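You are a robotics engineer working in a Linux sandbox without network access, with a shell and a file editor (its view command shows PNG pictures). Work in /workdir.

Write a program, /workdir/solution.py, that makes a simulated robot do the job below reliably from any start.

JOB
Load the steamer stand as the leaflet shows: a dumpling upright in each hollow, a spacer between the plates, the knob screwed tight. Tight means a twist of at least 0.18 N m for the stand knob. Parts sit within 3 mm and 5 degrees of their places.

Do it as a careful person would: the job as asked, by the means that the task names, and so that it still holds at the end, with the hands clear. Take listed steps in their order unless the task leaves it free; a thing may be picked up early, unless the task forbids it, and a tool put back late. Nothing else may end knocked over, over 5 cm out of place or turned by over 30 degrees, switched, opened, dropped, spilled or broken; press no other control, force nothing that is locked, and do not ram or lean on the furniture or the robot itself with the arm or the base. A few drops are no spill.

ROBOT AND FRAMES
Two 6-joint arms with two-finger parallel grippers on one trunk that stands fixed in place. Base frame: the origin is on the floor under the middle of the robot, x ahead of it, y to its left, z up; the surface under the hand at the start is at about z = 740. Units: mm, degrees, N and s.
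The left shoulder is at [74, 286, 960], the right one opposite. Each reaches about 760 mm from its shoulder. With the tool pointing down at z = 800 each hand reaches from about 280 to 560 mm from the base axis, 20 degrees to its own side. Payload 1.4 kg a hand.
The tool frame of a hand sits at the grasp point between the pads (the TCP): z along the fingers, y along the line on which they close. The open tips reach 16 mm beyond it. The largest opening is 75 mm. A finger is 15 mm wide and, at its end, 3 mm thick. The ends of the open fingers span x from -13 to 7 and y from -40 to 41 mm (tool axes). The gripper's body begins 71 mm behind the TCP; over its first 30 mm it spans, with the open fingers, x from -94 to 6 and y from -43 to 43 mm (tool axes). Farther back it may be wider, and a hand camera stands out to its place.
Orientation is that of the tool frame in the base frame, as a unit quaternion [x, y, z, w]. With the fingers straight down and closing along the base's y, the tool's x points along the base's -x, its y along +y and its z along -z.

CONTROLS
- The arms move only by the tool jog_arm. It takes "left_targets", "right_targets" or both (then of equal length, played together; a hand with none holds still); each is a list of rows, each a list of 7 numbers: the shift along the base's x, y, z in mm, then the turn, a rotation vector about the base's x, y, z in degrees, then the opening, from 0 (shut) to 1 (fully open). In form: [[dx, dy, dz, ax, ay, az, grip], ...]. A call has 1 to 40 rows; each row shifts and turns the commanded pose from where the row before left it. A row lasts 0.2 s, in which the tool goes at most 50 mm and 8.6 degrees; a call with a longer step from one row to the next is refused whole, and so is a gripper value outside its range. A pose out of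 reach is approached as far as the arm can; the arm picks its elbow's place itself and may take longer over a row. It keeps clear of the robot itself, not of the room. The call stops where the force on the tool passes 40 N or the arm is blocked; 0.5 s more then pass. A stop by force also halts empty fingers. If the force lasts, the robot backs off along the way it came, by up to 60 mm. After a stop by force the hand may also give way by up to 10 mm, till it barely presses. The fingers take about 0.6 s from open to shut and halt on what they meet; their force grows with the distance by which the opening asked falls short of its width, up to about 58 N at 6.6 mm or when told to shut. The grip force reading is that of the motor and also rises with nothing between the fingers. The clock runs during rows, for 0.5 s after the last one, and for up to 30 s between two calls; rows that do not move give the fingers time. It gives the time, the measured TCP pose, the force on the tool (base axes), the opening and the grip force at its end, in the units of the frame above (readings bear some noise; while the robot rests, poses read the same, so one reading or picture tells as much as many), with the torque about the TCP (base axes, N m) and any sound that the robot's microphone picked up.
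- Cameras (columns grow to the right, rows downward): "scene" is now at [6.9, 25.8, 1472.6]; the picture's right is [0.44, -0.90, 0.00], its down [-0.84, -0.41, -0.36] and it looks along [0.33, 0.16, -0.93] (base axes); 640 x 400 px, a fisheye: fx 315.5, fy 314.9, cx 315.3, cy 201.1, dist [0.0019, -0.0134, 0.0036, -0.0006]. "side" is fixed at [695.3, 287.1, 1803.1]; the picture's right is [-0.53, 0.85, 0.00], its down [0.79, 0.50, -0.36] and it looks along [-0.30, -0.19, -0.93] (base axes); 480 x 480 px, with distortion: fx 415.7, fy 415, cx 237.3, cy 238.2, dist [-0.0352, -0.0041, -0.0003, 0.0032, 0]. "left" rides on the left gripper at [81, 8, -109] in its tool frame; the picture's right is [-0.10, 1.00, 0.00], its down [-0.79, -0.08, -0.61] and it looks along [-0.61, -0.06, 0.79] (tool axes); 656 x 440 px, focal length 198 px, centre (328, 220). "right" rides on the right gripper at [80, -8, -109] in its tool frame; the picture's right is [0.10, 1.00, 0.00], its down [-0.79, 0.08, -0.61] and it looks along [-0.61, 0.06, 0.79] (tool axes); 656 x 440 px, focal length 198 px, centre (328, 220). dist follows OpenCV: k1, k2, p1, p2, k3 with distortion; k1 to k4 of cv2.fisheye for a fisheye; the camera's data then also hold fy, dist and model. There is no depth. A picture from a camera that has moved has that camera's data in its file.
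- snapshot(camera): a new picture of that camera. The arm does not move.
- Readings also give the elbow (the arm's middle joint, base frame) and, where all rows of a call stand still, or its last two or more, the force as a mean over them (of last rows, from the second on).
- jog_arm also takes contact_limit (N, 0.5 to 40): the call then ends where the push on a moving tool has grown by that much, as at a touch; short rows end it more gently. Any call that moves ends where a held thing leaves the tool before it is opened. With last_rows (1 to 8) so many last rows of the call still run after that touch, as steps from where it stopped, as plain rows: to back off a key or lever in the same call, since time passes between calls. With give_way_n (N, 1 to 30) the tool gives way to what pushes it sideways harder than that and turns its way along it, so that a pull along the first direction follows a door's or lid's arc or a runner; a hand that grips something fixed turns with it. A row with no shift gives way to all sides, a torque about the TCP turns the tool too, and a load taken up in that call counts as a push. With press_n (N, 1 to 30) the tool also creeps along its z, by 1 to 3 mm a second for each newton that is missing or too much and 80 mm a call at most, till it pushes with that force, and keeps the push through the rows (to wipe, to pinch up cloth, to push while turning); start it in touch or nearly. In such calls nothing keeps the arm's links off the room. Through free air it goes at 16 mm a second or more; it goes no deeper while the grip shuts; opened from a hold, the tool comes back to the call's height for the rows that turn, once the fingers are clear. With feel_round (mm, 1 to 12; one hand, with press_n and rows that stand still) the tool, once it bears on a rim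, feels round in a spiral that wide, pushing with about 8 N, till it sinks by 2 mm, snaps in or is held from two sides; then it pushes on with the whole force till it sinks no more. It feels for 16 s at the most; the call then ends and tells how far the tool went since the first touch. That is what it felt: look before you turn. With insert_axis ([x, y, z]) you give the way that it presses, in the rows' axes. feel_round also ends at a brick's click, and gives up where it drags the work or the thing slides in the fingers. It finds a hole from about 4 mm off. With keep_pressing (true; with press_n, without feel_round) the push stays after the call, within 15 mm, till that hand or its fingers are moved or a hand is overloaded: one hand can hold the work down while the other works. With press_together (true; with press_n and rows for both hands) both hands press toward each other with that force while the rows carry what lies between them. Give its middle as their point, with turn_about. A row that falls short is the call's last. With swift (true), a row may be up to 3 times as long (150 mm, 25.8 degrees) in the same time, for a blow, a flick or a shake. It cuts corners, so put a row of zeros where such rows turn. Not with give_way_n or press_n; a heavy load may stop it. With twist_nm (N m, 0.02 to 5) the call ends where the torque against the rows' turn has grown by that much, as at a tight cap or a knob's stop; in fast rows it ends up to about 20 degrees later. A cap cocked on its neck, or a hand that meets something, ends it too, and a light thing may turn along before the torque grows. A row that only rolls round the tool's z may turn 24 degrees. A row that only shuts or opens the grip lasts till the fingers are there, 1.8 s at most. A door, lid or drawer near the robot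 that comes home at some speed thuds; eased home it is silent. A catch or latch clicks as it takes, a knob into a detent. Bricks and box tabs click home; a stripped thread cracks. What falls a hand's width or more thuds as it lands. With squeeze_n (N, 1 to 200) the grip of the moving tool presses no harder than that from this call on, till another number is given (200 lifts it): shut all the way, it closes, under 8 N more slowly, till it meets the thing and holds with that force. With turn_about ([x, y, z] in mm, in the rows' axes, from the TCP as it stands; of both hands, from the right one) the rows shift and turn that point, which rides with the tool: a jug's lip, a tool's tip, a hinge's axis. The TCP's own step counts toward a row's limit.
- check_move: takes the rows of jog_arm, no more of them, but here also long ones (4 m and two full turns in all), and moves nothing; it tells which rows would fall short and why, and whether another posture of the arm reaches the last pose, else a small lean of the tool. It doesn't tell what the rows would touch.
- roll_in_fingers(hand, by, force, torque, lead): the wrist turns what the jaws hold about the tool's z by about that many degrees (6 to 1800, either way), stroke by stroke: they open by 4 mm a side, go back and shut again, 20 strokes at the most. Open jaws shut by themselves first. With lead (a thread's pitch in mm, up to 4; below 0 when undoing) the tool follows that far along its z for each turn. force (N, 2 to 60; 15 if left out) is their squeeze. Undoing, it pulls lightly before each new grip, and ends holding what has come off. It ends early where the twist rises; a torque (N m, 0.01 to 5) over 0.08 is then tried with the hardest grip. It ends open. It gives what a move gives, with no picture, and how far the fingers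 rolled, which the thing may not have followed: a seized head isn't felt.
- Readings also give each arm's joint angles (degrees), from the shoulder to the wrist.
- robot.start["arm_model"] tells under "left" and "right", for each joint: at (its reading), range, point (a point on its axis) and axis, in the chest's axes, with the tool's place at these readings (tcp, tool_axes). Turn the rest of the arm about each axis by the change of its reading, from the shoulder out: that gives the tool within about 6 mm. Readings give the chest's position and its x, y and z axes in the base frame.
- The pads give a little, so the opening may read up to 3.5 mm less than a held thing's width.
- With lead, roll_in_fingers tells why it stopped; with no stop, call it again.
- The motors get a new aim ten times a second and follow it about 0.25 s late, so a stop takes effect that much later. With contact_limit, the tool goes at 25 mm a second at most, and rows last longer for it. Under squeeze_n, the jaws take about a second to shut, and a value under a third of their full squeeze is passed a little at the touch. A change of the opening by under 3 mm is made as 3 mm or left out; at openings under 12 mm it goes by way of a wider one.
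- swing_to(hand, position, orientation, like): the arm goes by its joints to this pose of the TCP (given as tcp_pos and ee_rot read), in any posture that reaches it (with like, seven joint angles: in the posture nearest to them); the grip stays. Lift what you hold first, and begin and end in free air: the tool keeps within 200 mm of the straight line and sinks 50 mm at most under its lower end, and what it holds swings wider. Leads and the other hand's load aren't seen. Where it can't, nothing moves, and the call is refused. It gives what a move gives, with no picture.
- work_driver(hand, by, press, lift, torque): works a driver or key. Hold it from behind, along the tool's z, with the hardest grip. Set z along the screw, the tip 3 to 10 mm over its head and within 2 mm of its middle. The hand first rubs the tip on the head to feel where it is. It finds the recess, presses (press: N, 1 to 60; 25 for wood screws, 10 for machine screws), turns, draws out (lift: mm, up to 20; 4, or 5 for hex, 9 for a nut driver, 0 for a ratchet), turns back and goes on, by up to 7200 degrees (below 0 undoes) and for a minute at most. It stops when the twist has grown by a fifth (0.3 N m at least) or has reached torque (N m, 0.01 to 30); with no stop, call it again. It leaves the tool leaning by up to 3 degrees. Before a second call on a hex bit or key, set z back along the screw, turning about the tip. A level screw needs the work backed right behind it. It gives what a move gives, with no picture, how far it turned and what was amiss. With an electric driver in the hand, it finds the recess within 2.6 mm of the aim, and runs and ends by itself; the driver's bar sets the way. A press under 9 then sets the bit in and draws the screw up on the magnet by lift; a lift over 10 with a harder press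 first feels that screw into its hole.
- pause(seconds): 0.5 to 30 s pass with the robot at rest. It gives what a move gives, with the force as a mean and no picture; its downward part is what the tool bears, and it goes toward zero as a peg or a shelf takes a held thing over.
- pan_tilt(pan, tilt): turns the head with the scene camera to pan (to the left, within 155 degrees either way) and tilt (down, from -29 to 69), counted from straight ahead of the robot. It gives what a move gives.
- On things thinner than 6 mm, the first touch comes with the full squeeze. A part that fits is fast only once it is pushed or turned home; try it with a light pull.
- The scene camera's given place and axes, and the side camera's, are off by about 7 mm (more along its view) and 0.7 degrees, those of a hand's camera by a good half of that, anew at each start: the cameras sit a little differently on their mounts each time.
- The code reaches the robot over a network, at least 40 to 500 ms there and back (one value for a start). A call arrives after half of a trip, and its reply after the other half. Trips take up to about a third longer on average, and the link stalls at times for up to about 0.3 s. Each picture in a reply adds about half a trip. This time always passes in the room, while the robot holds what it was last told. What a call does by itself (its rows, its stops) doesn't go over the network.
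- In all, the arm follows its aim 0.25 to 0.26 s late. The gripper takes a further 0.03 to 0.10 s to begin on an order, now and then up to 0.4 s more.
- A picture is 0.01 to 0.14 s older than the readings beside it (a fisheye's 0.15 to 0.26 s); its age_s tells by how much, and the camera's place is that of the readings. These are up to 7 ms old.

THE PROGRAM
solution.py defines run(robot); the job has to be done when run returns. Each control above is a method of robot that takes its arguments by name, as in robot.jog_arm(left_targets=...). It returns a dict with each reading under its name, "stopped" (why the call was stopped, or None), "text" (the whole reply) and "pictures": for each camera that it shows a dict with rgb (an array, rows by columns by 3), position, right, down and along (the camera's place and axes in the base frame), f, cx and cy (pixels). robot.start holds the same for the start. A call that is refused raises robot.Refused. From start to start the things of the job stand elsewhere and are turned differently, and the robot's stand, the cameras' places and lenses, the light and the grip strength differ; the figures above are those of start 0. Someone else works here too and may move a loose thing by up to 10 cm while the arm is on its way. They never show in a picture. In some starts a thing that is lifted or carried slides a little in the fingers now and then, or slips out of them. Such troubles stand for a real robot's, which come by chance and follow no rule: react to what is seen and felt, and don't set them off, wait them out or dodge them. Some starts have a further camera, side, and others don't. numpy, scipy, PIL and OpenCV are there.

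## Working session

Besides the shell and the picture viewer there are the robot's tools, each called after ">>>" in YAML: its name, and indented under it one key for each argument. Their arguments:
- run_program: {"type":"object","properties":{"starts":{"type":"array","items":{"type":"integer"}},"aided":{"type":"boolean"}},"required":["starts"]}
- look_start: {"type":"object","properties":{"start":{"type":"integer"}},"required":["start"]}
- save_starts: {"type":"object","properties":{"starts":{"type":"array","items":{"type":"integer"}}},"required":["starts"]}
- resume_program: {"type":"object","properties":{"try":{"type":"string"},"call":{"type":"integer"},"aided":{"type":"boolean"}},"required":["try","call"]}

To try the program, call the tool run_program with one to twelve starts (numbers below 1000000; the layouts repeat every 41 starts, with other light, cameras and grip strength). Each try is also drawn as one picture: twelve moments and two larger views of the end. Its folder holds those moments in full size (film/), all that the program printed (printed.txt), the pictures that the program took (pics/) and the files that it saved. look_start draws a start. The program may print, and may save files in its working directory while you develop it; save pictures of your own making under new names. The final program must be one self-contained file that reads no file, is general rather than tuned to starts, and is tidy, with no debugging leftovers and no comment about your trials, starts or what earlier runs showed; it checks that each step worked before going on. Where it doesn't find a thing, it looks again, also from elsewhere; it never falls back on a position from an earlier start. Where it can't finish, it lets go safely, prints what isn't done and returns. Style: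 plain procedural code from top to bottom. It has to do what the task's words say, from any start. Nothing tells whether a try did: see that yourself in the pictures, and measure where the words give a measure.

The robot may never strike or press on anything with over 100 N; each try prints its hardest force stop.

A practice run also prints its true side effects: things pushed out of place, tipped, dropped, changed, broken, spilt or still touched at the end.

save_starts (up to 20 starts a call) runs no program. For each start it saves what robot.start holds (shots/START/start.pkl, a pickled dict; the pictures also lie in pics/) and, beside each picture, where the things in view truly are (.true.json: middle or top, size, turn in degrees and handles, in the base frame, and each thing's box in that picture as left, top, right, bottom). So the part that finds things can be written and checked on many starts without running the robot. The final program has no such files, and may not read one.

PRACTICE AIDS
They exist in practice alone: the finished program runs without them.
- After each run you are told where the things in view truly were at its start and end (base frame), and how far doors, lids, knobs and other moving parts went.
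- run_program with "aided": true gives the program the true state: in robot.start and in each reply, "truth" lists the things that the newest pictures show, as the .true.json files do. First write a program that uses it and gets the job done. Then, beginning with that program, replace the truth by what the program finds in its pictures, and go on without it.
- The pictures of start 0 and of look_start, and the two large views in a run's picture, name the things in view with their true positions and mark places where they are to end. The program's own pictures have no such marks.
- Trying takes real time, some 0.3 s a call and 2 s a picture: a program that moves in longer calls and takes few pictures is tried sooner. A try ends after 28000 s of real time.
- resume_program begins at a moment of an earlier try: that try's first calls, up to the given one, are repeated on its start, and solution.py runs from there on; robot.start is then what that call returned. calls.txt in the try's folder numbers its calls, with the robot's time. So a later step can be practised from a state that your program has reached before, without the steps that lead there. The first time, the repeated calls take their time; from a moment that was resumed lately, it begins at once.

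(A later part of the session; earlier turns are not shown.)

```bash
cd /workdir; cat src/p4_things.py
```

```text
# ---------------------------------------------------------------- shapes

# Every part is round. Its outline is given as (radius, height above its base).
PROFILES = {
    "stand": [(62, 2.6), (13.5, 15), (12, 22)],
    "rod": [(4, 0), (4, 168)],
    "plate": [(63, 0), (76, 11), (84, 11), (84, 12.2), (12, 12.2), (12, 28)],
    "spacer": [(11, 0), (11, 23), (10, 24)],
    "knob": [(11, 0), (11, 9), (14.7, 13), (14.7, 29), (12, 32)],
    "dumpling": [(12, 0), (15.8, 2.5), (18.2, 6.5), (19.2, 11.5), (18.8, 16), (16.8, 21.5), (12.8, 27), (7.5, 32), (3.2, 36), (1.5, 39)]}
HEIGHT = {kind: profile[-1][1] for kind, profile in PROFILES.items()}
RADIUS = {kind: max(r for r, _ in profile) for kind, profile in PROFILES.items()}
WAIST = {"stand": 2.6, "plate": 12.2, "spacer": 12.0, "knob": 21.0, "dumpling": 11.5}  # where each is widest
FALLEN = {"spacer": [90], "knob": [84, 180], "dumpling": [128]}  # the leans at which the small parts can lie
DECK = 12.2
HOLLOWS = 50 * toward(45 + 90.0 * np.arange(4)) + 3 * UP
STEAM_HOLES = np.array([r * toward(90.0 * k + angle) + DECK * UP for k in range(4)
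                        for r, angle in [(58, 0), (66, -5), (66, 5), (75, -9), (75, 0), (75, 9)]])
PLEATS, PLEATED, PLEAT_ANGLES = 11, 0.33, np.arange(66) * 360 / 66
PLEAT_POINTS = np.array([np.interp(z, *np.array(PROFILES["dumpling"]).T[::-1]) * toward(PLEAT_ANGLES) + z * UP for z in np.arange(9, 36, 2.5)])
COUNT = {"stand": 1, "plate": 3, "spacer": 2, "knob": 1, "dumpling": 12}
NEAR = 45.0  # distances beyond this are of no interest


def surface_points(kind, around):
    return np.array([r * toward(a) + z * UP for r, z in PROFILES[kind] for a in np.arange(around) * 360 / around])


def distance_table(kind):
    """Signed distance to a part's surface by radius and height, in half millimetres."""
    half = np.array(PROFILES[kind], np.float32)
    polygon = np.vstack([half, half[::-1] * np.float32([-1, 1])])
    return np.array([[-cv2.pointPolygonTest(polygon, (r, z), True) for z in np.arange(-NEAR, HEIGHT[kind] + NEAR, 0.5)]
                     for r in np.arange(0, RADIUS[kind] + NEAR, 0.5)])


CLOUDS = {kind: surface_points(kind, 72) for kind in PROFILES}
DISTANCES = {kind: distance_table(kind) for kind in PROFILES}


def new_thing(kind, place, axes=None):
    """A part; it is done once it is in its place, and sure once it is known which way up it is."""
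    return Record(kind=kind, place=np.array(place, float), axes=np.eye(3) if axes is None else axes,
                  done=False, sure=False, tilt=None)


def on_thing(thing, points):
    return thing.place + points @ thing.axes.T


def surface_distance(thing, points):
    local = (points - thing.place) @ thing.axes
    return map_coordinates(DISTANCES[thing.kind], [2 * length(local[..., :2]), 2 * (local[..., 2] + NEAR)], order=1, mode="nearest")


def lean_of(thing):
    return np.degrees(np.arccos(np.clip(thing.axes[2, 2], -1, 1)))


def waist_of(thing):
    return on_thing(thing, WAIST[thing.kind] * UP)


def support_height(kind, places):
    """The level that a part rests on at these places: the table, the tray's leaf or, if it is small, a plate."""
    level = TABLE + 4.0 * (plan_value(W.room_on_leaf, places) > 0)
    for plate in W.things:
        if plate.kind == "plate" and kind in FALLEN:
            off = length((places[..., None, :] - on_thing(plate, HOLLOWS))[..., :2]).min(-1)
            over = length((places - plate.place)[..., :2]) < RADIUS["plate"]
            level = np.maximum(level, over * (plate.place[2] + np.interp(off, [7, 22], [HOLLOWS[0, 2], DECK])))
    return level


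def resting(kind, place, axes=np.eye(3)):
    """A part with these axes that touches down with its waist over a place."""
    height = support_height(kind, place) - (CLOUDS[kind] @ axes[2]).min() * (axes[2, 2] < 1)
    return new_thing(kind, at_height(place - WAIST[kind] * axes[:, 2], height), axes)


def with_rod(things):
    return things + [new_thing("rod", thing.place, thing.axes) for thing in things if thing.kind == "stand"]


def hand_blocks(side, width):
    """The gripper as convex blocks in the tool's axes, each the corners of a lower and an upper rectangle."""
    def rectangle(x0, x1, y0, y1, z):
        return [(x0, y0, z), (x1, y0, z), (x1, y1, z), (x0, y1, z)]
    gap, lens = width / 2, 8 * side
    blocks = [[rectangle(-8, 7, s * gap, s * (gap + 3), 16), rectangle(-13, 7, s * gap, s * (gap + 6.5), 0)] for s in (1, -1)]
    blocks += [[rectangle(-13, 7, s * gap, s * (gap + 6.5), 0), rectangle(-66, 7, s * (gap + 2), s * (gap + 24), -62)] for s in (1, -1)]
    boxes = [(-94, 7, -gap - 24, gap + 24, -63, -72), (-94, 6, -43, 43, -72, -101), (-72, -16, -28, 28, -101, -200),
             (-16, 78, lens - 9, lens + 9, -118, -130), (75, 100, lens - 13, lens + 13, -108, -134)]
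    return np.array(blocks + [[rectangle(*box[:4], box[4]), rectangle(*box[:4], box[5])] for box in boxes], float)


# ---------------------------------------------------------------- seeing the parts

def ramp(value, zero, one):
    return np.clip((value - zero) / (one - zero), 0, 1)


def classify(view):
    """Grade each pixel as pale (steel, dough), brass, dark or leaf, with the table's red as the standard."""
    table = table_mask(view) > 0
    standard = np.median(view.rgb[table], 0) if table.sum() > 2000 else np.float32([110, 62, 53])
    red, green, blue = np.moveaxis(cv2.GaussianBlur(view.rgb, (0, 0), 0.5) * np.float32([110, 62, 53]) / standard + 0.5, -1, 0)
    dark = ramp(np.maximum(red, green), 78, 36)
    leaf = ramp(red / green, 0.98, 0.74) * ramp(blue / green, 0.85, 0.7)
    pale = ramp(green / red, 0.66, 0.88) * (1 - leaf)
    brass = ramp(blue / green, 0.72, 0.4) * ramp(red / green, 1.0, 1.15)
    view.grades = {"leaf": leaf, "spacer": brass, "knob": np.maximum(dark, pale * ramp(green, 110, 80)),
                   "plate": pale, "stand": pale, "dumpling": pale * (1 - dark),
                   "table": 1 - np.maximum.reduce([pale, brass, dark, leaf])}


def paint(mask, view, points, border):
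    hull = cv2.convexHull(np.clip(np.round(project(view, points)), -5000, 5000).astype(np.int32))
    cv2.fillConvexPoly(mask, hull, 0)
    cv2.polylines(mask, [hull], True, 0, 2 * border + 1)


def in_sight(view, others):
    """1 where a pixel shows neither the gripper nor one of these things."""
    mask = np.ones(view.rgb.shape[:2], np.float32)
    if view.camera in HANDS:
        place, axes = view.tool
        for block in hand_blocks(W.arms[view.camera].side, view.width)[:7]:
            paint(mask, view, place + block.reshape(-1, 3) @ axes.T, 2)
    for other in with_rod(others):
        points = on_thing(other, CLOUDS[other.kind][::3])
        if ((points - view.place) @ view.axes[:, 2]).min() > 15:
            paint(mask, view, points, 1)
    return mask


def outline(view, thing, count=80):
    """Points of a thing that make its silhouette, and the outward normals there in the picture."""
    cloud = on_thing(thing, CLOUDS[thing.kind])
    pixels = project(view, cloud)
    loop = cv2.convexHull(pixels.astype(np.float32), returnPoints=False).ravel()
    steps = pixels[np.roll(loop, -1)] - pixels[loop]
    run = np.r_[0, np.cumsum(length(steps))]
    at = np.interp((np.arange(count) + 0.5) / count * run[-1], run, np.arange(len(run)))
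    edge = np.minimum(at.astype(int), len(loop) - 1)
    points = cloud[loop][edge] + (at - edge)[:, None] * (cloud[np.roll(loop, -1)] - cloud[loop])[edge]
    real = surface_distance(thing, points) < 0.5
    return points[real], (unit(steps)[edge] @ np.array([[0, -1], [1, 0]]))[real]


def moved(thing, change, pivot):
    """A thing shifted (first three numbers) and turned about a pivot (last three)."""
    rotation = turn(change[3:])
    return new_thing(thing.kind, pivot + change[:3] + rotation @ (thing.place - pivot), rotation @ thing.axes)


def pixel_slopes(view, points, freedom, pivot):
    """How the pixels of points move with each freedom, a row of shift and turn."""
    motion = freedom[:, None, :3] + np.cross(np.radians(freedom[:, None, 3:]), points - pivot)
    return np.moveaxis(project(view, points + 0.01 * motion) - project(view, points), 0, -1) * 100


def fit_outline(view, thing, freedom, others=(), pivot=None):
    """Move a thing till its silhouette fits. Returns it, the share of the outline in sight, and the share of that which fits."""
    pivot = thing.place if pivot is None else pivot
    mask, grade = in_sight(view, list(others)), view.grades[thing.kind].astype(np.float32)
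    scale = view.focal[0] / length(thing.place - view.place)
    amounts = np.zeros(len(freedom))
    for reach in (12, 6, 3, 1.5, 1.5):
        points, normals = outline(view, moved(thing, amounts @ freedom, pivot))
        span = int(2 * min(reach, 0.7 * RADIUS[thing.kind]) * scale) + 7
        along = np.arange(-span, span + 1) / 2
        lines = project(view, points)[:, None] + along[:, None] * normals[:, None]
        values, clear = sample(grade, lines, 0), sample(mask, lines, 0) > 0.9
        sums = np.pad(np.cumsum(values, 1), ((0, 0), (1, 0))) / 5
        inside, outside = sums[:, 5:-5] - sums[:, :-10], sums[:, 10:] - sums[:, 5:-5]
        usable = np.lib.stride_tricks.sliding_window_view(clear, 10, axis=1).all(-1)
        where = along[4:-5] + 0.25
        best = np.argmax((inside - outside) * usable - 0.15 * abs(where) / along[-1], 1)[:, None]
        contrast = np.take_along_axis((inside - outside) * usable, best, 1)[:, 0]
        miss = where[best[:, 0]] + 2.5 * (np.take_along_axis(inside + outside, best, 1)[:, 0] - 1).clip(-0.3, 0.3)
        slope = np.einsum("nk,nkf->nf", normals, pixel_slopes(view, points, freedom, pivot))
        start, left = amounts, miss
        for tolerance in (reach * scale, 0.5 * reach * scale, 0.3 * reach * scale + 0.3):
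            weight = ramp(contrast, 0.3, 0.55) / (1 + (left / tolerance) ** 2)
            amounts = np.linalg.solve(slope.T * weight @ slope + np.eye(len(freedom)), slope.T * weight @ (miss + slope @ start))
            left = miss - slope @ (amounts - start)
    seen = usable[:, len(where) // 2]
    fits = seen & (contrast > 0.35) & (abs(left) < 0.8 + 0.9 * scale)
    found = moved(thing, amounts @ freedom, pivot)
    found.misfit = (np.where(fits, abs(left) / (0.8 + 0.9 * scale), 1) @ seen + 1) / (seen.sum() + 1)
    return found, seen.mean(), fits.sum() / max(seen.sum(), 1)


def fit_holes(view, plate, freedom, others=(), search=6.0, yaws=np.arange(-45, 45, 1.0)):
    """Move a plate till its steam holes fit. Returns it and the number of holes that do."""
    grey = cv2.GaussianBlur(np.log(view.rgb.mean(2) + 8), (0, 0), 0.5)
    size = 2 * int(2.6 * view.focal[0] / length(plate.place - view.place)) + 3
    spots = cv2.morphologyEx(grey, cv2.MORPH_BLACKHAT, np.ones((size, size))) * in_sight(view, list(others))
    flat = sample(spots, project(view, on_thing(plate, level_grid((0, 0), 100, 1.0, DECK))), 0)
    flat = np.minimum(flat, 0.6)
    flat = cv2.GaussianBlur(flat, (0, 0), 1.2) - cv2.GaussianBlur(flat, (0, 0), 3.0)
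    shifts = (square(search, 1.0) + [100, 100, 0])[:, None]
    scores = np.array([sample(flat, shifts + STEAM_HOLES @ about(2, yaw).T, 0).sum(1) for yaw in yaws])
    yaw, shift = np.unravel_index(np.argmax(scores), scores.shape)
    found = new_thing("plate", on_thing(plate, shifts[shift, 0] - [100, 100, 0]), plate.axes @ about(2, yaws[yaw]))
    pivot, amounts = on_thing(found, 20 * UP), np.zeros(len(freedom))
    patch = square(4, 0.5)[length(square(4, 0.5)) <= 4]
    for tolerance in (2.0, 1.0, 0.4, 0.3):
        now = moved(found, amounts @ freedom, pivot)
        points = on_thing(now, STEAM_HOLES)
        pixels = project(view, points[:, None] + patch @ now.axes.T)
        values = sample(spots, pixels, 0)
        peak = values.max(1)
        core = np.maximum(values - 0.4 * peak[:, None], 0) + 1e-9
        miss = (core[..., None] * pixels).sum(1) / core.sum(1)[:, None] - project(view, points)
        round_spot = (peak > 0.15) & ((core > 1e-6).mean(1) < 0.5)
        weight = round_spot / (1 + (length(miss) / tolerance) ** 2) ** 2 / 0.04
        slope = pixel_slopes(view, points, freedom, pivot)
        amounts = np.linalg.solve(np.einsum("n,nki,nkj->ij", weight, slope, slope) + np.eye(len(freedom)),
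                                  np.einsum("n,nki,nk->i", weight, slope, miss + slope @ amounts))
    return moved(found, amounts @ freedom, pivot), int((round_spot & (length(miss) < 0.5)).sum())


def fit_pleats(view, dumpling, shifts, others=(), squash=np.eye(3)):
    """Shift a dumpling till its pleats fit. Returns it and their score, which passes PLEATED where they do."""
    scale = view.focal[0] / length(dumpling.place - view.place)
    grey, mask = np.log(view.rgb.mean(2) + 8), in_sight(view, list(others))
    creases = (cv2.GaussianBlur(grey, (0, 0), 1.6 * scale) - cv2.GaussianBlur(grey, (0, 0), max(0.45 * scale, 0.5))).clip(-0.04, 0.04)
    points = dumpling.place + PLEAT_POINTS @ (squash @ dumpling.axes).T
    normals = unit(np.cross(np.gradient(points, axis=1), np.gradient(points, axis=0)))
    facing = ramp((normals * unit(view.place - points)).sum(-1), 0.2, 0.5)
    facing[0, 0] += 1e-6
    waves = np.exp(1j * PLEATS * np.radians(PLEAT_ANGLES + 0 * facing))[facing > 0]
    pixels = project(view, points[facing > 0] + shifts[:, None])
    weight, values = facing[facing > 0] * sample(mask, pixels, 0), sample(creases, pixels, 0)
    values -= ((values * weight).sum(1) / (weight.sum(1) + 1e-6))[:, None]
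    first, second = (values * weight) @ waves, (values * weight) @ waves ** 2
    strength = abs(first) + (second * np.conj(unit(first[:, None])[:, 0]) ** 2).real
    scores = strength / np.sqrt(((values ** 2 + 1e-5) * weight).sum(1) * max(facing.sum(), 150) + 1e-9)
    peak = np.maximum(scores - 0.85 * scores.max(), 1e-9) * (length(shifts - shifts[np.argmax(scores)]) < 2.5)
    return new_thing("dumpling", dumpling.place + peak @ shifts / peak.sum(), dumpling.axes), scores.max()


def square(half, step=0.75):
    """Level shifts in all directions."""
    return level_grid((0, 0), half, step, 0).reshape(-1, 3)


SINKING = 30 * np.eye(6)[2:3]
SLIDING = 30 * np.eye(6)[:2]
SLIDING_AND_SPINNING = np.diag([30, 30, 0.3, 0.1, 0.1, 30])


def resting_axes(kind, step):
    """The ways in which a small part can rest: upright, or fallen toward bearings a step apart."""
    return [np.eye(3)] + [about(2, way) @ about(1, lean) for lean in FALLEN[kind]
                          for way in range(0, 180 if kind == "spacer" else 360, step if lean < 180 else 360)]


def identify(view, kind, place, others):
    """The resting pose in which a small part best fits the picture near a place; None if none does."""
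    options = []
    for axes in resting_axes(kind, 12):
        guess = resting(kind, place, axes)
        found, seen, fits = fit_outline(view, guess, SLIDING, others)
        good = seen > 0.4 and fits > 0.6 and length(found.place - guess.place) < 15
        if kind == "dumpling":
            found, score = fit_pleats(view, found if good else guess, square(4.5), others)
            options.append((score - PLEATED - 0.04 * (axes[2, 2] < 1), found))
        elif good:
            options.append((0.5 - found.misfit + 0.03 * (axes[2, 2] == 1), found))
    merit, found = max(options, key=lambda option: option[0], default=(0, None))
    note("identify", kind, ['%.2f %d %d' % (m, lean_of(t), bearing(t.axes[:, 2])) for m, t in sorted(options, key=lambda o: -o[0])[:4]], options and '%.2f' % options[0][0])
    return found if merit > 0 else None


def scan_for_dumpling(view, plate, others):
    """A dumpling anywhere on a plate, where only its pleats set it off from the steel; or None."""
    places = plate.place + square(76, 2.0)[length(square(76, 2.0)) < 76]
    shifts = places - places[0]
    shifts[:, 2] = support_height("dumpling", places) - support_height("dumpling", places[0])
    found, score = max((fit_pleats(view, resting("dumpling", places[0], axes), shifts, others)
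                        for axes in resting_axes("dumpling", 24)), key=lambda option: option[1])
    note("scan %.2f" % score, found.place, lean_of(found))
    return identify(view, "dumpling", waist_of(found), others) if score > 0.8 * PLEATED else None


def find_shapes(view, kind, middle, half, others=(), level=TABLE):
    """Things of a kind's colour and size within a square of a level, the best fitting first."""
    radius = RADIUS[kind]
    grid = level_grid(middle, half + 2 * radius, radius / 7, level + min(0.5 * HEIGHT[kind], 0.8 * radius))
    pixels = project(view, grid)
    flat, clear = sample(view.grades[kind].astype(np.float32), pixels, 0), sample(in_sight(view, list(others)), pixels, 0)
    away = length(level_grid((0, 0), 12, 1, 0)) / 7
    disc, ring = (cv2.filter2D(flat * clear, -1, np.float32(k)) / (cv2.filter2D(clear, -1, np.float32(k)) + 0.1 * k.sum())
                  for k in (away < 0.8, (away > 1.25) & (away < 1.7)))
    score = disc - ring
    peaks = (score == cv2.dilate(score, np.ones((11, 11)))) & (score > 0.3)
    found = []
    for value, spot in sorted(zip(score[peaks], grid[peaks]), key=lambda pair: -pair[0])[:40]:
        guess = resting(kind, spot) if level == TABLE else new_thing(kind, at_height(spot, level))
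        thing, seen, fits = fit_outline(view, guess, SLIDING, others)
        thing, seen, fits = fit_outline(view, thing, SLIDING, others) if fits > 0.3 else (thing, seen, fits)
        if seen > 0.4 and fits > 0.5 and all(length(thing.place - other.place) > radius for _, other in found):
            found.append((fits * (1 + seen) + value / 4, thing))
    return [thing for _, thing in sorted(found, key=lambda pair: -pair[0])]


# ---------------------------------------------------------------- the layout, from the head camera

PLAN = level_grid((450, 100), 900, 4.0, TABLE)  # the cells of the maps of the table


def plan_value(cells, points):
    index = np.clip(np.rint((points[..., :2] - PLAN[0, 0, :2]) / 4).astype(int), 0, len(PLAN) - 1)
    return cells[index[..., 1], index[..., 0]]


def distance_from(cells):
    return 4 * cv2.distanceTransform(np.uint8(~cells), cv2.DIST_L2, 5) - 2


def largest_patch(cells):
    _, labels, stats, _ = cv2.connectedComponentsWithStats(np.uint8(cells))
    return labels == 1 + np.argmax(stats[1:, cv2.CC_STAT_AREA]) if len(stats) > 1 else cells


def filled(polygon):
    corners = np.rint((polygon.reshape(-1, 2) - PLAN[0, 0, :2]) / 4).astype(np.int32)
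    return cv2.fillConvexPoly(np.zeros(PLAN.shape[:2], np.uint8), corners, 1) > 0


def head_view(pan=10, tilt=55):
    W.robot.pan_tilt(pan=pan, tilt=tilt)
    W.robot.pause(seconds=0.5)
    view = new_view("scene")
    locate_view(view, 60)
    classify(view)
    return view


def map_fixtures(view):
    """Map the table's extent, the tray and whatever else stands in the way."""
    pixels = project(view, PLAN)
    bare, leaf, pale = (sample(view.grades[name].astype(np.float32), pixels, 0) > 0.5 for name in ("table", "leaf", "plate"))
    table = filled(cv2.convexHull(np.float32(PLAN[largest_patch(cv2.erode(np.uint8(bare), np.ones((3, 3))))][:, :2])))
    leaf = largest_patch(sample(view.grades["leaf"].astype(np.float32), project(view, PLAN + 4 * UP), 0) * table > 0.5)
    if leaf.sum() < 1000:
        raise Trouble("the tray is not in sight")
    middle, size, angle = cv2.minAreaRect(np.float32(PLAN[leaf][:, :2]))
    leaf, tray = (filled(cv2.boxPoints((middle, np.add(size, rim), angle))) for rim in (0, 30))
    unknown = cv2.morphologyEx(np.uint8(table & pale & ~tray), cv2.MORPH_CLOSE, np.ones((5, 5))) > 0
    leaflet = largest_patch(unknown)
    leaflet = filled(cv2.convexHull(np.float32(PLAN[leaflet][:, :2]))) if leaflet.sum() > 2200 else leaflet & False
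    crossbar = (PLAN[..., 0] < 166) & (abs(PLAN[..., 1]) < 430)
    shoulders = np.minimum(*(length((PLAN - arm.foot)[..., :2]) for arm in W.arms.values())) < 65
    W.walls = [(distance_from(tray & ~leaf), 0, TABLE + 13), (distance_from(leaflet), 0, TABLE + 240),
               (distance_from(crossbar), 805, 882), (distance_from(shoulders), 805, 1010)]
    W.on_table = table
    W.room_on_table = np.minimum(distance_from(~table) - 10, distance_from(tray | leaflet))
    W.room_on_leaf = distance_from(~leaf)
```

```bash
cd /workdir; cat src/dev.py lg.py g5.py vw.py off.py; cat src/p3_calib.py | sed -n 1,305p | head -c 15000
```

```text
# ---- development only
import pickle as _pk, time as _tm, traceback as _tb
np.set_printoptions(precision=2, suppress=True, linewidth=170)
CALLS = []; VIEWS = []
class Proxy:
    def __init__(s, robot):
        s.r = robot; s.start = robot.start; s.Refused = robot.Refused; s.truth = []; s.n = 0; s.base = 0; s.shots = 0; s.time = 0; s.last = robot.start
        CALLS.append(('start', {}, robot.start))
    def __getattr__(s, name):
        def call(**kw):
            s.n += 1
            try: r = getattr(s.r, name)(**kw)
            except s.Refused as e:
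                CALLS.append((name, {**kw, 'why': str(e)}, 'refused')); print('   [%d] refused %s' % (s.n, e)); raise
            s.time = r.get('time', s.time); s.last = r
            if name == 'snapshot': s.truth = r.get('truth') or []
            for p in (r.get('pictures') or {}).values(): p['shot'] = s.shots; s.shots += 1
            rr = dict(r)
            if rr.get('pictures'):
                rr['pictures'] = {c: {**p, 'rgb': None} for c, p in rr['pictures'].items()}
            CALLS.append((name, kw, rr))
            extra = [l for l in r['text'].split('\n') if not l.startswith(('left_', 'right_', 'chest', 'head', 'time', 'taken', 'left joints', 'right joints'))]
            if extra: print('   [%d] %s' % (s.n, ' / '.join(extra)[:400]))
            return r
        return call
def tag(view, name):
    VIEWS.append(dict(tag=name, call=W.robot.n, camera=view.camera, place=view.place, axes=view.axes, focal=view.focal, centre=view.centre,
        lens={k: v for k, v in view.lens.items() if k != 'rgb'}, shot=view.lens['shot'],
        tool=view_tool_pose(W.arms[view.camera], view) if view.camera in HANDS else None, width=getattr(view, 'width', None)))
    return view
LOG = []; _print = print
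def say(*a):
    LOG.append(' '.join(['[%d %.0fs]' % (W.robot.n + W.robot.base, W.robot.time)] + [str(x) for x in a]))
def print(*a):
    say('PRINT', *a); _print(LOG[-1].replace('PRINT ','')[:120]) if not a[0].startswith('   [') else 0
NAMES = {'stand': 'steamer stand', 'plate': 'steamer plate', 'spacer': 'brass spacer', 'knob': 'stand knob', 'dumpling': 'rice dumpling'}
def vs_truth(thing):
    """true base minus believed base, true tilt and yaw"""
    T = [t for t in W.robot.truth if t['name'] == NAMES[thing.kind]]
    if not T: return 'T none'
    D = [np.array(t['centre']) - (20 if thing.kind == 'dumpling' else HEIGHT[thing.kind] / 2) * thing.axes[:, 2] - thing.place for t in T]
    n = np.argmin(length(np.array(D)))
    return 'T %s tilt %s' % (np.round(D[n], 1), T[n].get('tilt'))
def truth(name):
    return [np.array(t['centre']) for t in W.robot.start.get('truth', []) if t['name'] == name]
def dev_run(robot, body):
    t = _tm.time(); c = _tm.process_time()
    try: body(Proxy(robot))
    except Exception: LOG.append(_tb.format_exc()); _print(_tb.format_exc()[-500:])
    finally:
        if type(robot).__name__ != 'Replay':
            _pk.dump(CALLS, open('calls.pkl', 'wb')); _pk.dump(VIEWS, open('views.pkl', 'wb'))
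            open('log.txt', 'w').write('\n'.join(LOG) + '\n')
        _print('real %.0f cpu %.0f' % (_tm.time() - t, _tm.process_time() - c))
_look = look
def look(arm):
    import inspect
    return tag(_look(arm), inspect.stack()[1].function)
note = say
def miss_of(arm, place, axes):
    p, a = tool_pose(arm); return np.r_[p - place, turn_of(a @ axes.T)]
class _P(_pk.Pickler):
    def persistent_id(s, o): return 'R' if o is Record else None
    def reducer_override(s, o):
        if isinstance(o, Record): return (Record, (), vars(o))
        return NotImplemented
class _U(_pk.Unpickler):
    def persistent_load(s, i): return Record
def checkpoint():
    if type(W.robot.r).__name__ == 'Replay': return
    d = {k: v for k, v in vars(W).items() if k != 'robot'}; d['map_looks'] = d['map_looks'].astype(np.uint8)
    keep = {n: a.view for n, a in W.arms.items()}
    for a in W.arms.values(): a.view = a.view and Record(camera=a.name, rgb=np.zeros((440, 656, 3), np.uint8)[..., :0], lens={}, focal=a.view.focal, centre=a.view.centre)
    with open('state_%02d_%d.pkl' % (len(stack()), W.robot.n + W.robot.base), 'wb') as f: _P(f, 4).dump(d)
    for n, a in W.arms.items(): a.view = keep[n]
    say('== stack', len(stack()))
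def load_state(robot, path):
    vars(W).update(_U(open(path, 'rb')).load()); W.robot = robot; W.map_looks = W.map_looks.astype(np.float32)
    if robot is not None: robot.base = int(path.split('_')[-1][:-4])
    if not hasattr(W,'mirages'):
        W.mirages=[]
        for t in W.things: t.sure=True; t.tilt=None
        for a in W.arms.values(): a.pinch=0; a.shut=False
    for n,a in W.arms.items():
        if not hasattr(a,'bears'):
            a.bears=0.0; W.sightings[n]=[(q,w,gravity_torques(a,q)[0],p,x) for q,w,p,x in W.sightings[n]]
_head_view = head_view
def head_view(*a): return tag(_head_view(*a), 'head')
_wake = wake
def wake(robot): _wake(robot)
_run = run
"""lg.py RUN A B : log lines between two calls"""
import sys,glob,re
for l in open(glob.glob(f'/workdir/runs/{sys.argv[1]}*')[0]+'/log.txt'):
    m=re.match(r'\[(\d+) ',l)
    if m and int(sys.argv[2])<=int(m[1])<=int(sys.argv[3]) and (len(sys.argv)<5 or re.search(sys.argv[4],l)): print(re.sub(r'\s+',' ',l).replace('[ ','[')[:170])
import off, vw, time, glob
from off import *
def note(*a): print('     ',*[str(x).replace('np.float64','') for x in a])
off.note=note
for k in ("fit_pleats","spot","spot_stand","check_load"): setattr(off,k,off.REAL[k]); globals()[k]=off.REAL[k]
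def state_before(run,call):
    F=sorted(glob.glob(vw.rundir(run)+'/state_*'),key=lambda f:int(f.split('_')[-1][:-4]))
    load_state(Fake(None),[f for f in F if int(f.split('_')[-1][:-4])<call][-1])
def V(run,want): 
    for v in vw.views(run,want):
        if v.call>45: state_before(run,v.call); classify(v); yield v
if __name__=='__main__':
  for run,cs in (('023_start4',(91,130,135)),('023_start1',None),('023_start24',(127,145,163,172))):
    seen={}
    for v in V(run,lambda t:t=='hover_over'):
        if cs and v.call not in cs: continue
        t=min(obstacles(),key=lambda t:length((t.place-v.tool[0])[:2]))
        if t.kind not in FALLEN or length((t.place-v.tool[0])[:2])>25: continue
        seen[t.kind]=seen.get(t.kind,0)+1
        if seen[t.kind]>4: continue
        t0=time.time(); f=identify(v,t.kind,waist_of(t),in_the_way(v,t.kind,t.place,t))
        print(run,v.call,t.kind,f and (waist_of(f)-waist_of(t),lean_of(f).round()),'%.1fs'%(time.time()-t0))
import pickle,glob,cv2,numpy as np,sys
exec(''.join(open(f).read() for f in sorted(glob.glob('/workdir/src/p*.py'))))
np.set_printoptions(precision=2,suppress=True,linewidth=170)
W.arms={'left':Record(side=1,foot=np.array([60,300,960.])),'right':Record(side=-1,foot=np.array([60,-300,960.]))}; W.tray=None
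def rundir(run): return glob.glob(f'/workdir/runs/{run}*')[0]
def shots(run):
    num=lambda f:int(f.split('/')[-1].split('_')[0]); F=sorted(glob.glob(run+'/pics/*.png'),key=num)
    n=sum(len(r.get('pictures') or {}) for k,_,r in pickle.load(open(run+'/calls.pkl','rb'))[1:] if r!='refused')
    return F[len(F)-n:]
def calls(run): return pickle.load(open(rundir(run)+'/calls.pkl','rb'))
def views(run,want=None):
    out=[]
    run=rundir(run); F=shots(run)
    for d in pickle.load(open(run+'/views.pkl','rb')):
        if want and not want(d['tag']): continue
        v=Record(**d); v.rgb=cv2.imread(F[d['shot']])[...,::-1].astype(np.float32); out.append(v)
    return out
def bgr(a,gamma=.8): return np.ascontiguousarray((255*(np.clip(np.nan_to_num(a),0,255)/255)**gamma).astype(np.uint8)[...,::-1])
def sheet(ims,cols,name='v/a.png'):
    h=max(i.shape[0] for i in ims); w=max(i.shape[1] for i in ims)
    ims=[np.pad(i,((0,h-i.shape[0]),(0,w-i.shape[1]),(0,0))) for i in ims]; ims+=[ims[0]*0]*(-len(ims)%cols)
    cv2.imwrite(name,np.vstack([np.hstack(ims[i:i+cols]) for i in range(0,len(ims),cols)]))
def crop(v,c,half,k,pts=(),label=None):
    c=np.round(c); t=(np.arange(2*half*k)+.5)/k-half
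    s=-1 if v.camera!='scene' else 1
    px=np.dstack(np.meshgrid(c[0]+s*t,c[1]+s*t)).astype('f4')
    im=bgr(cv2.remap(v.rgb,px[...,0],px[...,1],cv2.INTER_CUBIC))
    for n,P in enumerate(pts):
        for p in np.reshape(P,(-1,2)):
            if np.isfinite(p).all(): cv2.circle(im,tuple(np.clip(np.round((s*(p-c)+half)*k-.5),-99,9999).astype(int).tolist()),1,[(0,255,0),(255,128,0),(0,255,255),(255,0,255)][n%4],-1)
    cv2.putText(im,label if label is not None else f'{v.tag} {v.call}',(3,13),0,.45,(255,255,0))
    return im
def side(v,c,half,z0,z1,k,label=None,ticks=10):
    """picture resampled on the vertical plane through c facing the camera; k px per mm"""
    d=unit((np.array([c[0],c[1],0])-v.place)*[1,1,0]); r=np.array([d[1],-d[0],0])
    u,z=np.meshgrid(np.arange(-half*k,half*k+1)/k,z1-np.arange(0,(z1-z0)*k+1)/k)
    px=project(v,np.array([c[0],c[1],0])+u[...,None]*r+z[...,None]*UP).astype('f4')
    im=bgr(cv2.remap(v.rgb,px[...,0],px[...,1],cv2.INTER_CUBIC))
    for zz in range(int(np.ceil(z0/ticks)*ticks),int(z1)+1,ticks):
        y=int(round((z1-zz)*k)); cv2.line(im,(0,y),(8,y),(0,255,0)); cv2.putText(im,str(zz),(9,y+4),0,.35,(0,255,0))
    for uu in range(-int(half//5*5),int(half)+1,5):
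        x=int(round((uu+half)*k)); cv2.line(im,(x,im.shape[0]-1),(x,im.shape[0]-(16 if uu==0 else 9 if uu%10==0 else 5)),(0,255,255))
    cv2.putText(im,label if label is not None else f'{v.tag} {v.call}',(40,13),0,.45,(255,255,0))
    return im
def top(v,c,half,k,label=None,pts=()):
    g=level_grid(c,half,1/k,c[2]); px=project(v,g).astype('f4')
    im=bgr(cv2.remap(v.rgb,px[...,0],px[...,1],cv2.INTER_CUBIC))
    for n,P in enumerate(pts):
        for p in np.reshape(P,(-1,np.shape(P)[-1])):
            cv2.circle(im,(int(round((p[0]-c[0]+half)*k)),int(round((p[1]-c[1]+half)*k))),1,[(0,255,0),(255,128,0),(0,255,255),(255,0,255)][n%4],-1)
    cv2.putText(im,label if label is not None else f'{v.tag} {v.call}',(3,13),0,.45,(255,255,0))
    return im
def tri(obs):
    A=np.zeros((3,3));b=np.zeros(3)
    for v,px in obs:
        d=rays(v,px); M=np.eye(3)-np.outer(d,d); A+=M; b+=M@v.place
    p=np.linalg.solve(A,b); return p,[project(v,p)-px for v,px in obs]
def plot(pts,title='',w=260,h=300):
    """pts: (x,y,colour index,filled)"""
    im=np.full((h,w,3),255,np.uint8)
    if not len(pts): return im
    P=np.array(pts,float); lo,hi=P[:,:2].min(0),P[:,:2].max(0); pad=(hi-lo)*.06+1e-3; lo-=pad; hi+=pad
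    f=lambda x,y:(int(34+(x-lo[0])/(hi[0]-lo[0])*(w-38)),int(h-16-(y-lo[1])/(hi[1]-lo[1])*(h-32)))
    for k in (0,1):
        st=min(s for s in (.01,.02,.05,.1,.2,.5,1,2,5,10,20,50,100,200,500) if (hi[k]-lo[k])/s<(5.5,9)[k])
        for t in np.arange(np.ceil(lo[k]/st)*st,hi[k],st):
            a,b=(f(t,lo[1]),f(t,hi[1])) if k==0 else (f(lo[0],t),f(hi[0],t)); cv2.line(im,a,b,(215,)*3)
            cv2.putText(im,'%g'%round(t,3),(a[0]-10,h-3) if k==0 else (0,a[1]+4),0,.35,(0,0,0))
    for x,y,c,fill in P: cv2.circle(im,f(x,y),3 if fill else 2,[(0,0,255),(255,0,0),(0,150,0),(0,0,0),(200,0,200),(0,160,220)][int(c)%6],-1 if fill else 1)
    cv2.putText(im,title,(40,12),0,.45,(0,0,0)); return im

def show(v,things,half=60,k=3,label=None):
    P=[project(v,outline(v,t)[0]) for t in things]+[project(v,on_thing(t,STEAM_HOLES)) for t in things if t.kind=='plate']
    return crop(v,project(v,on_thing(things[0],HEIGHT[things[0].kind]/2*UP)),half,k,P,label)
"""offline planner test: python3 off.py STATE.pkl ... | layout numbers (perfect motion, no vision)"""
import sys,glob,time,traceback,json,pickle
src=''.join(open(f).read() for f in sorted(glob.glob('/workdir/src/p*.py')))+open('/workdir/src/dev.py').read()
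exec(compile(src,'solution.py','exec'))
REAL=dict(globals())
QUIET='-q' in sys.argv
print=_print
def note(*a):
    if a[0] in ('SHIFT','UPRIGHT') or (a[0] in ('FETCH','KNOB') and not QUIET): print('  ',len(stack()),*a)
def checkpoint(): pass
def vs_truth(t): return ''
ROWS=[0]
def send(arm,aims,**o):
    ROWS[0]+=len(aims)+2.5
    arm.aim=np.array(aims[-1]); arm.q=arm.aim.copy(); arm.force=np.zeros(3); arm.torque=np.array([0,0,max(.05,(W.turned-2000)*.014)])
def trailing(arm,q,way): return 1e-6*np.asarray(way,float)+0*q
def learn_trailing(*a): pass
def come_down(arm,place,axes,*a): glide(arm,place+14*UP,axes); glide(arm,place,axes,.15); return np.zeros(3)
def jaws(arm,opening,squeeze=None):
    arm.opening=opening; arm.width=opening or HOLDS[KIND[0]].width; arm.pinch=4; ROWS[0]+=7; return arm.width
KIND=[None]
_take=take
def take(arm,thing,*a): KIND[0]=thing.kind; return _take(arm,thing,*a)
def look(arm):
    v=Record(camera=arm.name,rgb=np.zeros((440,656,3),'f4'),lens={},focal=np.array([198.,198]),centre=np.array([327.5,219.5]),tool=tool_pose(arm),width=arm.width,doubt=0)
    v.place,v.axes=lens_pose(arm,arm.errors,*v.tool); arm.view=v; return v
def spot(*a): return True
def spot_stand(*a): return True
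def check_load(*a): pass
def fit_pleats(v,d,*a,**k): return d,1.
def fit_outline_(v,d,*a,**k): return d,1,1
class Fake:
    n=base=time=0; truth=[]
    def __init__(s,start): s.start=start
def layout(n):
    """things and fixtures from a saved start; parts hidden by the arms come from start 0, shifted"""
    def load(n):
        st=pickle.load(open(f'/workdir/shots/{n}/start.pkl','rb'))
        T={}
        for f in glob.glob(f'/workdir/shots/{n}/pics/*.true.json'):
            j=json.load(open(f))
            for t in (j if isinstance(j,list) else j['things']): T[t['name'],tuple(t['centre'])]=t
        return st,list(T.values())
    st,T=load(n); fake=Fake(st); fake.snapshot=lambda camera:st; wake(fake)
    view=new_view('scene'); classify(view); map_fixtures(view)
    K={v:k for k,v in NAMES.items()}
    for t in sorted(T,key=lambda t:'stand' not in t['name']):
        k=K[t['name']]; W.things.append(new_thing(k,at_height(t['centre'],TABLE+4*(k=='dumpling')),about(2,t['yaw']) if k=='plate' else None))
    W.stand=W.things[0]; W.surveyed=True; search_view(view)
    for k in missing():
        while k in missing():
            P,c=free_places(new_thing(k,[0,0,0])); ref=np.mean([t.place for t in W.things if t.kind==('spacer' if k=='knob' else k)],0)
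            W.things.append(new_thing(k,P[np.argmin(length(P-ref))])); print('   made up',k)
    for a in W.arms.values(): a.q=PARKED.copy(); a.aim=PARKED.copy(); look(a)
    return loose('knob')[0].place[:2].round()
if __name__=='__main__':
  real_fit=fit_outline
  for f in [a for a in sys.argv[1:] if a[0]!='-']:
    fit_outline=real_fit; d=layout(int(f)) if f.isdigit() else load_state(Fake(None),f)
    fit_outline=fit_outline_; t=time.time(); ROWS[0]=0
    print(f,d,'stand',W.stand.place[:2].round())
    try:
        while next_step(): next_step()()
    except Trouble as e: print('   TROUBLE',len(stack()),e)
    print('   cpu %.0f, motion %.0f s'%(time.time()-t,ROWS[0]/5))


# ---------------------------------------------------------------- cameras

def camera_axes(picture):
    return Rotation.from_matrix(np.array([picture["right"], picture["down"], picture["along"]]).T).as_matrix()


def fisheye_radius(view, angle):
    k = view.lens["dist"]
    return angle * np.polyval([k[3], k[2], k[1], k[0], 1], angle ** 2)


def project(view, points):
    """Pixels (column, row) of points."""
    c = (points - view.place) @ view.axes
    if view.lens.get("model") == "fisheye":
        off = np.maximum(length(c[..., :2]), 1e-9)
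        flat = c[..., :2] * (fisheye_radius(view, np.arctan2(off, c[..., 2])) / off)[..., None]
    else:
        flat = c[..., :2] / np.maximum(c[..., 2:], 1e-3)
    return flat * view.focal + view.centre


def rays(view, pixels):
    """Directions in the table's frame through pixels."""
    flat = (np.asarray(pixels, float) - view.centre) / view.focal
    if view.lens.get("model") == "fisheye":
        angles = np.linspace(0, 1.45, 300)
        angle = np.interp(length(flat), fisheye_radius(view, angles), angles)
        flat = unit(flat) * np.tan(angle)[..., None]
    return unit(np.concatenate([flat, np.ones(flat.shape[:-1] + (1,))], -1)) @ view.axes.T


def on_level(view, directions, z):
    """Where rays from the camera meet the level z."""
    return view.place + directions * ((z - view.place[2]) / np.minimum(directions[..., 2], -1e-3))[..., None]


def sample(image, pixels, outside=np.nan):
    """The image's values at an array of pixels with two leading dimensions."""
    pixels = np.clip(pixels, -9, 9999).astype(np.float32)
    return cv2.remap(image, pixels[..., 0], pixels[..., 1], cv2.INTER_LINEAR,
                     borderMode=cv2.BORDER_CONSTANT, borderValue=(outside,) * 4)


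def level_grid(middle, half, step, z):
    """A square of points on a level; x runs along the columns, y along the rows."""
    ticks = np.arange(-half, half + step / 2, step)
    x, y = np.meshgrid(middle[0] + ticks, middle[1] + ticks)
    return np.dstack([x, y, np.full_like(x, z)])


def new_view(camera):
    """Take a picture, with the camera's pose as far as the readings tell it."""
    picture = W.robot.snapshot(camera=camera)["pictures"][camera]
    view = Record(camera=camera, rgb=picture["rgb"].astype(np.float32), lens=picture,
                  focal=np.array([picture["f"], picture.get("fy", picture["f"])]),
                  centre=np.array([picture["cx"], picture["cy"]]) - 0.5,
                  place=np.array(picture["position"], float), axes=camera_axes(picture))
    if camera in HANDS:
        arm = W.arms[camera]
        view.joints, view.width = (arm.q, arm.way, sum(gravity_torques(arm, arm.q))), arm.width
        view.place, view.axes = lens_pose(arm, arm.errors, *tool_pose(arm))
    return view


def lens_pose(arm, errors, place, axes):
    return place + axes @ (arm.lens + errors[4, :3]), axes @ turn(errors[4, 3:]) @ arm.lens_axes


# ---------------------------------------------------------------- calibration on the table top

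def table_mask(view):
    red, green, blue = np.moveaxis(cv2.GaussianBlur(view.rgb, (0, 0), 1.2) + 4, -1, 0)
    mask = (red > 1.25 * green) & (blue > 0.62 * green) & (red > 25)
    return cv2.morphologyEx(mask.astype(np.uint8), cv2.MORPH_OPEN, np.ones((3, 3)))


def find_marks(view):
    """Find marks in the table's mottle, in a picture that is first laid flat on the table."""
    height = view.place[2] - TABLE
    step = 1.25 if view.camera in HANDS else 2.0
    middle = view.place + 0.5 * height * unit(view.axes[:, 2] * [1, 1, 0])
    grid = level_grid(middle, min(2.6 * height, 320 * step), step, TABLE)
    pixels = project(view, grid)
    grey = cv2.GaussianBlur(np.log(view.rgb @ np.float32([0.5, 0.35, 0.15]) + 5), (0, 0), 0.6)
    valid = sample(cv2.erode(table_mask(view), np.ones((5, 5))).astype(np.float32), pixels, 0) > 0.99
    detail = np.minimum(length(np.gradient(pixels, axis=0)), length(np.gradient(pixels, axis=1)))
    valid = (valid & (detail > 0.35) & (length(grid - view.place) < 3.5 * height)).astype(np.float32)
    view.mark_rays, view.mark_looks = np.zeros((0, 3)), np.zeros((0, 128), np.float32)
    if valid.sum() < 500:
        return
    flat = sample(grey, pixels, 0) * valid
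    fine, coarse = (cv2.GaussianBlur(flat, (0, 0), mm / step) / (cv2.GaussianBlur(valid, (0, 0), mm / step) + 1e-6)
                    for mm in (1.0, 9.0))
    mottle = (fine - coarse) * valid
    image = np.clip(128 + 45 * mottle / (mottle[valid > 0].std() + 1e-6), 0, 255).astype(np.uint8)
    finder = cv2.SIFT_create(contrastThreshold=0.03, enable_precise_upscale=True)
    keys = finder.detect(image, cv2.erode(valid.astype(np.uint8), np.ones((9, 9))))
    keys, looks = finder.compute(image, sorted(keys, key=lambda k: -k.response * k.size)[:1500])
    if keys:
        spots = grid[0, 0] + step * np.array([[*k.pt, 0] for k in keys])
        view.mark_rays, view.mark_looks = unit(spots - view.place) @ view.axes, looks


def mark_places(view):
    return on_level(view, view.mark_rays @ view.axes.T, TABLE)[:, :2]


def match_marks(places, looks, other_places, other_looks, gate):
    """Index pairs of marks that look alike, lie within gate of each other and agree on one mapping."""
    none = np.zeros(0, int), np.zeros(0, int)
    if len(places) < 12 or len(other_places) < 12:
        return none
    near = cKDTree(places).sparse_distance_matrix(cKDTree(other_places), gate, output_type="ndarray")
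    i, j = near["i"], near["j"]
    unlike = np.concatenate([length(looks[i[k:k + 50000]] - other_looks[j[k:k + 50000]])
                             for k in range(0, len(i) + 1, 50000)])
    order = np.argsort(unlike)
    order = order[unlike[order] < 230]
    order = order[np.unique(i[order], return_index=True)[1]]
    if len(order) < 12:
        return none
    i, j = i[order], j[order]
    _, agree = cv2.findHomography(places[i], other_places[j], cv2.RANSAC, 1.5)
    agree = np.zeros(len(i), bool) if agree is None else agree.ravel() > 0
    return (i[agree], j[agree]) if agree.sum() >= 12 else none


def marks_and_slopes(view, which):
    """Where marks lie on the table, and how that changes as the camera shifts and turns."""
    directions = view.mark_rays[which] @ view.axes.T
    spots = on_level(view, directions, TABLE)
    by_shift = np.eye(3)[:2] - directions[:, :2, None] / directions[:, 2:, None] * UP
    by_turn = np.cross((spots - view.place)[:, None], by_shift) * np.pi / 180
    return spots[:, :2], np.concatenate([by_shift, by_turn], 2)


def nudge_view(view, change):
    view.place, view.axes = view.place + change[:3], turn(change[3:]) @ view.axes


def align_views(views):
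    """Adjust the cameras' poses till all pictures agree on the table's marks. Returns the linked views."""
    links = []
    for a, one in enumerate(views):
        for b, other in enumerate(views[:a]):
            i, j = match_marks(mark_places(one), one.mark_looks, mark_places(other), other.mark_looks, 75)
            if len(i) >= 20:
                links.append((a, b, i, j))
    given = [(view.place, view.axes) for view in views]
    for tolerance in (30, 30, 10, 3, 1, 1, 1, 1):
        normal, pull = np.eye(6 * len(views)) / 100, np.zeros(6 * len(views))
        for n, (view, (place, axes)) in enumerate(zip(views, given)):
            pull[6 * n:6 * n + 6] = np.r_[view.place - place, turn_of(view.axes @ axes.T)] / 100
        for a, b, i, j in links:
            (spots, slopes), (other_spots, other_slopes) = marks_and_slopes(views[a], i), marks_and_slopes(views[b], j)
            miss = spots - other_spots
            slope = np.concatenate([slopes, -other_slopes], 2)
            # Misses count relative to the cameras' height, or shrinking the scene would pay.
            slope[:, :, [2, 8]] -= miss[:, :, None] / (views[a].place[2] + views[b].place[2] - 2 * TABLE)
            weight = 1 / (0.25 + (length(miss) / tolerance) ** 2)
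            index = np.r_[6 * a:6 * a + 6, 6 * b:6 * b + 6]
            normal[np.ix_(index, index)] += np.einsum("n,nki,nkj->ij", weight, slope, slope)
            pull[index] += np.einsum("n,nki,nk->i", weight, slope, miss)
        for view, change in zip(views, -np.linalg.solve(normal, pull).reshape(-1, 6)):
            nudge_view(view, change)
    linked = {links[0][0]} if links else set()
    for _ in views:
        linked |= {n for a, b, _, _ in links if a in linked or b in linked for n in (a, b)}
    return [views[n] for n in sorted(linked)]


def reframe(place, axes, frame):
    """A camera pose after the map is shifted, turned and scaled within the table's plane."""
    pivot, rotation = np.array([400, 0, TABLE]), about(2, frame[2])
    return pivot + (place - pivot) @ rotation.T * (1 + frame[3] / 100) + [frame[0], frame[1], 0], rotation @ axes


def fit_arms(free_frame=False):
    """Fit both arms' errors to the camera poses seen so far. Returns the map's fitted frame."""
    data = {}
    for name, arm in W.arms.items():
        q, way, torque, place, axes = (np.array(column) for column in zip(*W.sightings[name]))
        data[name] = (q, way, torque, forward(arm, q)[0], place, axes)

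    def unpack(x):
        errors = {name: ERRORS[:, 0] + ERRORS[:, 1] * x[7 + 36 * n:43 + 36 * n].reshape(6, 6) for n, name in enumerate(HANDS)}
        return x[:4] * free_frame, x[4:7] * STAND_LEAN_SPREAD, errors

    def misses(x):
        frame, lean, errors = unpack(x)
        out = [x[:4] * 0.01, x[4:]]
        for name, arm in W.arms.items():
            q, way, torque, read, seen_place, seen_axes = data[name]
            place, axes, _ = forward(arm, q + joint_error(errors[name], torque, way))
            rotation, shift = mounting(arm, errors[name], lean)
            out.append((place @ rotation.T + shift - read).mean(0)[:2] / 5 * free_frame)
            place, axes = lens_pose(arm, errors[name], place @ rotation.T + shift, rotation @ axes)
            seen_place, seen_axes = reframe(seen_place, seen_axes, frame)
            miss = np.c_[(seen_place - place) / 0.45, turn_of(seen_axes @ axes.transpose(0, 2, 1)) / 0.09].ravel()
            out.append(miss / (1 + (miss / 3) ** 2) ** 0.25)
        return np.concatenate(out)

    W.fit = least_squares(misses, W.fit, method="lm", max_nfev=900 if free_frame else 170).x
    frame, W.lean, errors = unpack(W.fit)
    for name, arm in W.arms.items():
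        arm.errors = errors[name]
    return frame


def remember_marks(view):
    """Add the view's marks to the map, where it has few so far."""
    places = mark_places(view)
    fresh = np.ones(len(places), bool)
    if len(W.map_places) and len(places):
        fresh = cKDTree(W.map_places).query_ball_point(places, 8, return_length=True) < 12
    W.map_places = np.vstack([W.map_places, places[fresh]])
    W.map_looks = np.vstack([W.map_looks, view.mark_looks[fresh]])


def locate_view(view, gate):
    """Correct a view's pose by the map. Returns how well the marks fix it, as mm of doubt."""
    find_marks(view)
    i, j = match_marks(mark_places(view), view.mark_looks, W.map_places, W.map_looks, gate)
    if len(i) < 15:
        return np.inf
    place, axes = view.place, view.axes
    trust = (np.array([1, 1, 1, 5, 5, 5]) / (gate / 5)) ** 2
    for tolerance in (10, 2, 0.7, 0.7):
        spots, slope = marks_and_slopes(view, i)
        miss = spots - W.map_places[j]
        weight = 1 / (0.4 + (length(miss) / tolerance) ** 2)
        normal = np.einsum("n,nki,nkj->ij", weight, slope, slope) + np.diag(trust)
        pull = np.einsum("n,nki,nk->i", weight, slope, miss) + trust * np.r_[view.place - place, turn_of(view.axes @ axes.T)]
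        nudge_view(view, -np.linalg.solve(normal, pull))
    return np.sqrt(np.trace(np.linalg.inv(normal)[:3, :3]))


def look(arm):
    """A hand camera's picture with its true pose; each one also refines the arm's calibration."""
    arm.drift = np.zeros(3)
    view = new_view(arm.name)
    doubt = locate_view(view, 12)
    if doubt < 0.6:
        remember_marks(view)
        W.sightings[arm.name].append((*view.joints, view.place, view.axes))
        del W.sightings[arm.name][len(SURVEY):-60]
        fit_arms()
    if doubt < 1.2:
        arm.drift = view_tool_pose(arm, view)[0] - tool_pose(arm)[0]
    else:
        view.place, view.axes = lens_pose(arm, arm.errors, *tool_pose(arm))
    view.tool, view.doubt, arm.view = view_tool_pose(arm, view), doubt, view
    classify(view)
    return view


def view_tool_pose(arm, view):
    axes = view.axes @ (turn(arm.errors[4, 3:]) @ arm.lens_axes).T
    return view.place - axes @ (arm.lens + arm.errors[4, :3]), axes


def swing(arm, q):
    """Move high above everything by the joints."""
    follow(arm, np.linspace(arm.q, q, 40)[1:])


# Survey poses as bearing and distance from the arm's foot (inward positive), height, heading and tilt.
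SURVEY = [(5, 330, 1000, 0, 15), (10, 400, 985, -70, 10), (25, 400, 990, -35, 25), (45, 430, 1040, -15, 35),
          (50, 330, 985, -75, -5), (40, 300, 985, 10, 0), (25, 390, 985, 80, 0), (10, 380, 1000, 50, 25),
          (-12, 380, 990, 20, 15)]


def survey_pose(arm, inward, distance, z, heading, tilt):
    way = -arm.side * inward
    return at_height(arm.foot + distance * toward(way), z), attitude(way - arm.side * heading, tilt)


def calibrate():
    """Survey the table with both hand cameras, map its marks and fit the arms' errors."""
    views = []
    for arm in W.arms.values():
        place, axes = tool_pose(arm)
        rise = motor_angles(arm, at_height(arm.foot + 0.85 * (place - arm.foot), 1030), attitude(bearing(place - arm.foot), 25))
        follow(arm, np.vstack([np.linspace(arm.q, rise, 20), np.linspace(rise, PARKED, 20)]))
    for arm in W.arms.values():
        for station in SURVEY:
            swing(arm, motor_angles(arm, *survey_pose(arm, *station)))
            views.append(new_view(arm.name))
            find_marks(views[-1])
        swing(arm, PARKED)
    views = align_views(views)
    for view in views:
        W.sightings[view.camera].append((*view.joints, view.place, view.axes))
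    if min(len(seen) for seen in W.sightings.values()) < 4:
        raise Trouble("the table's pattern could not be followed, so the arms are not calibrated")
    frame = fit_arms(free_frame=True)
    W.sightings = {name: [] for name in HANDS}
    for view in views:
        view.place, view.axes = reframe(view.place, view.axes, frame)
        W.sightings[view.camera].append((*view.joints, view.place, view.axes))
        find_marks(view)
        remember_marks(view)
```

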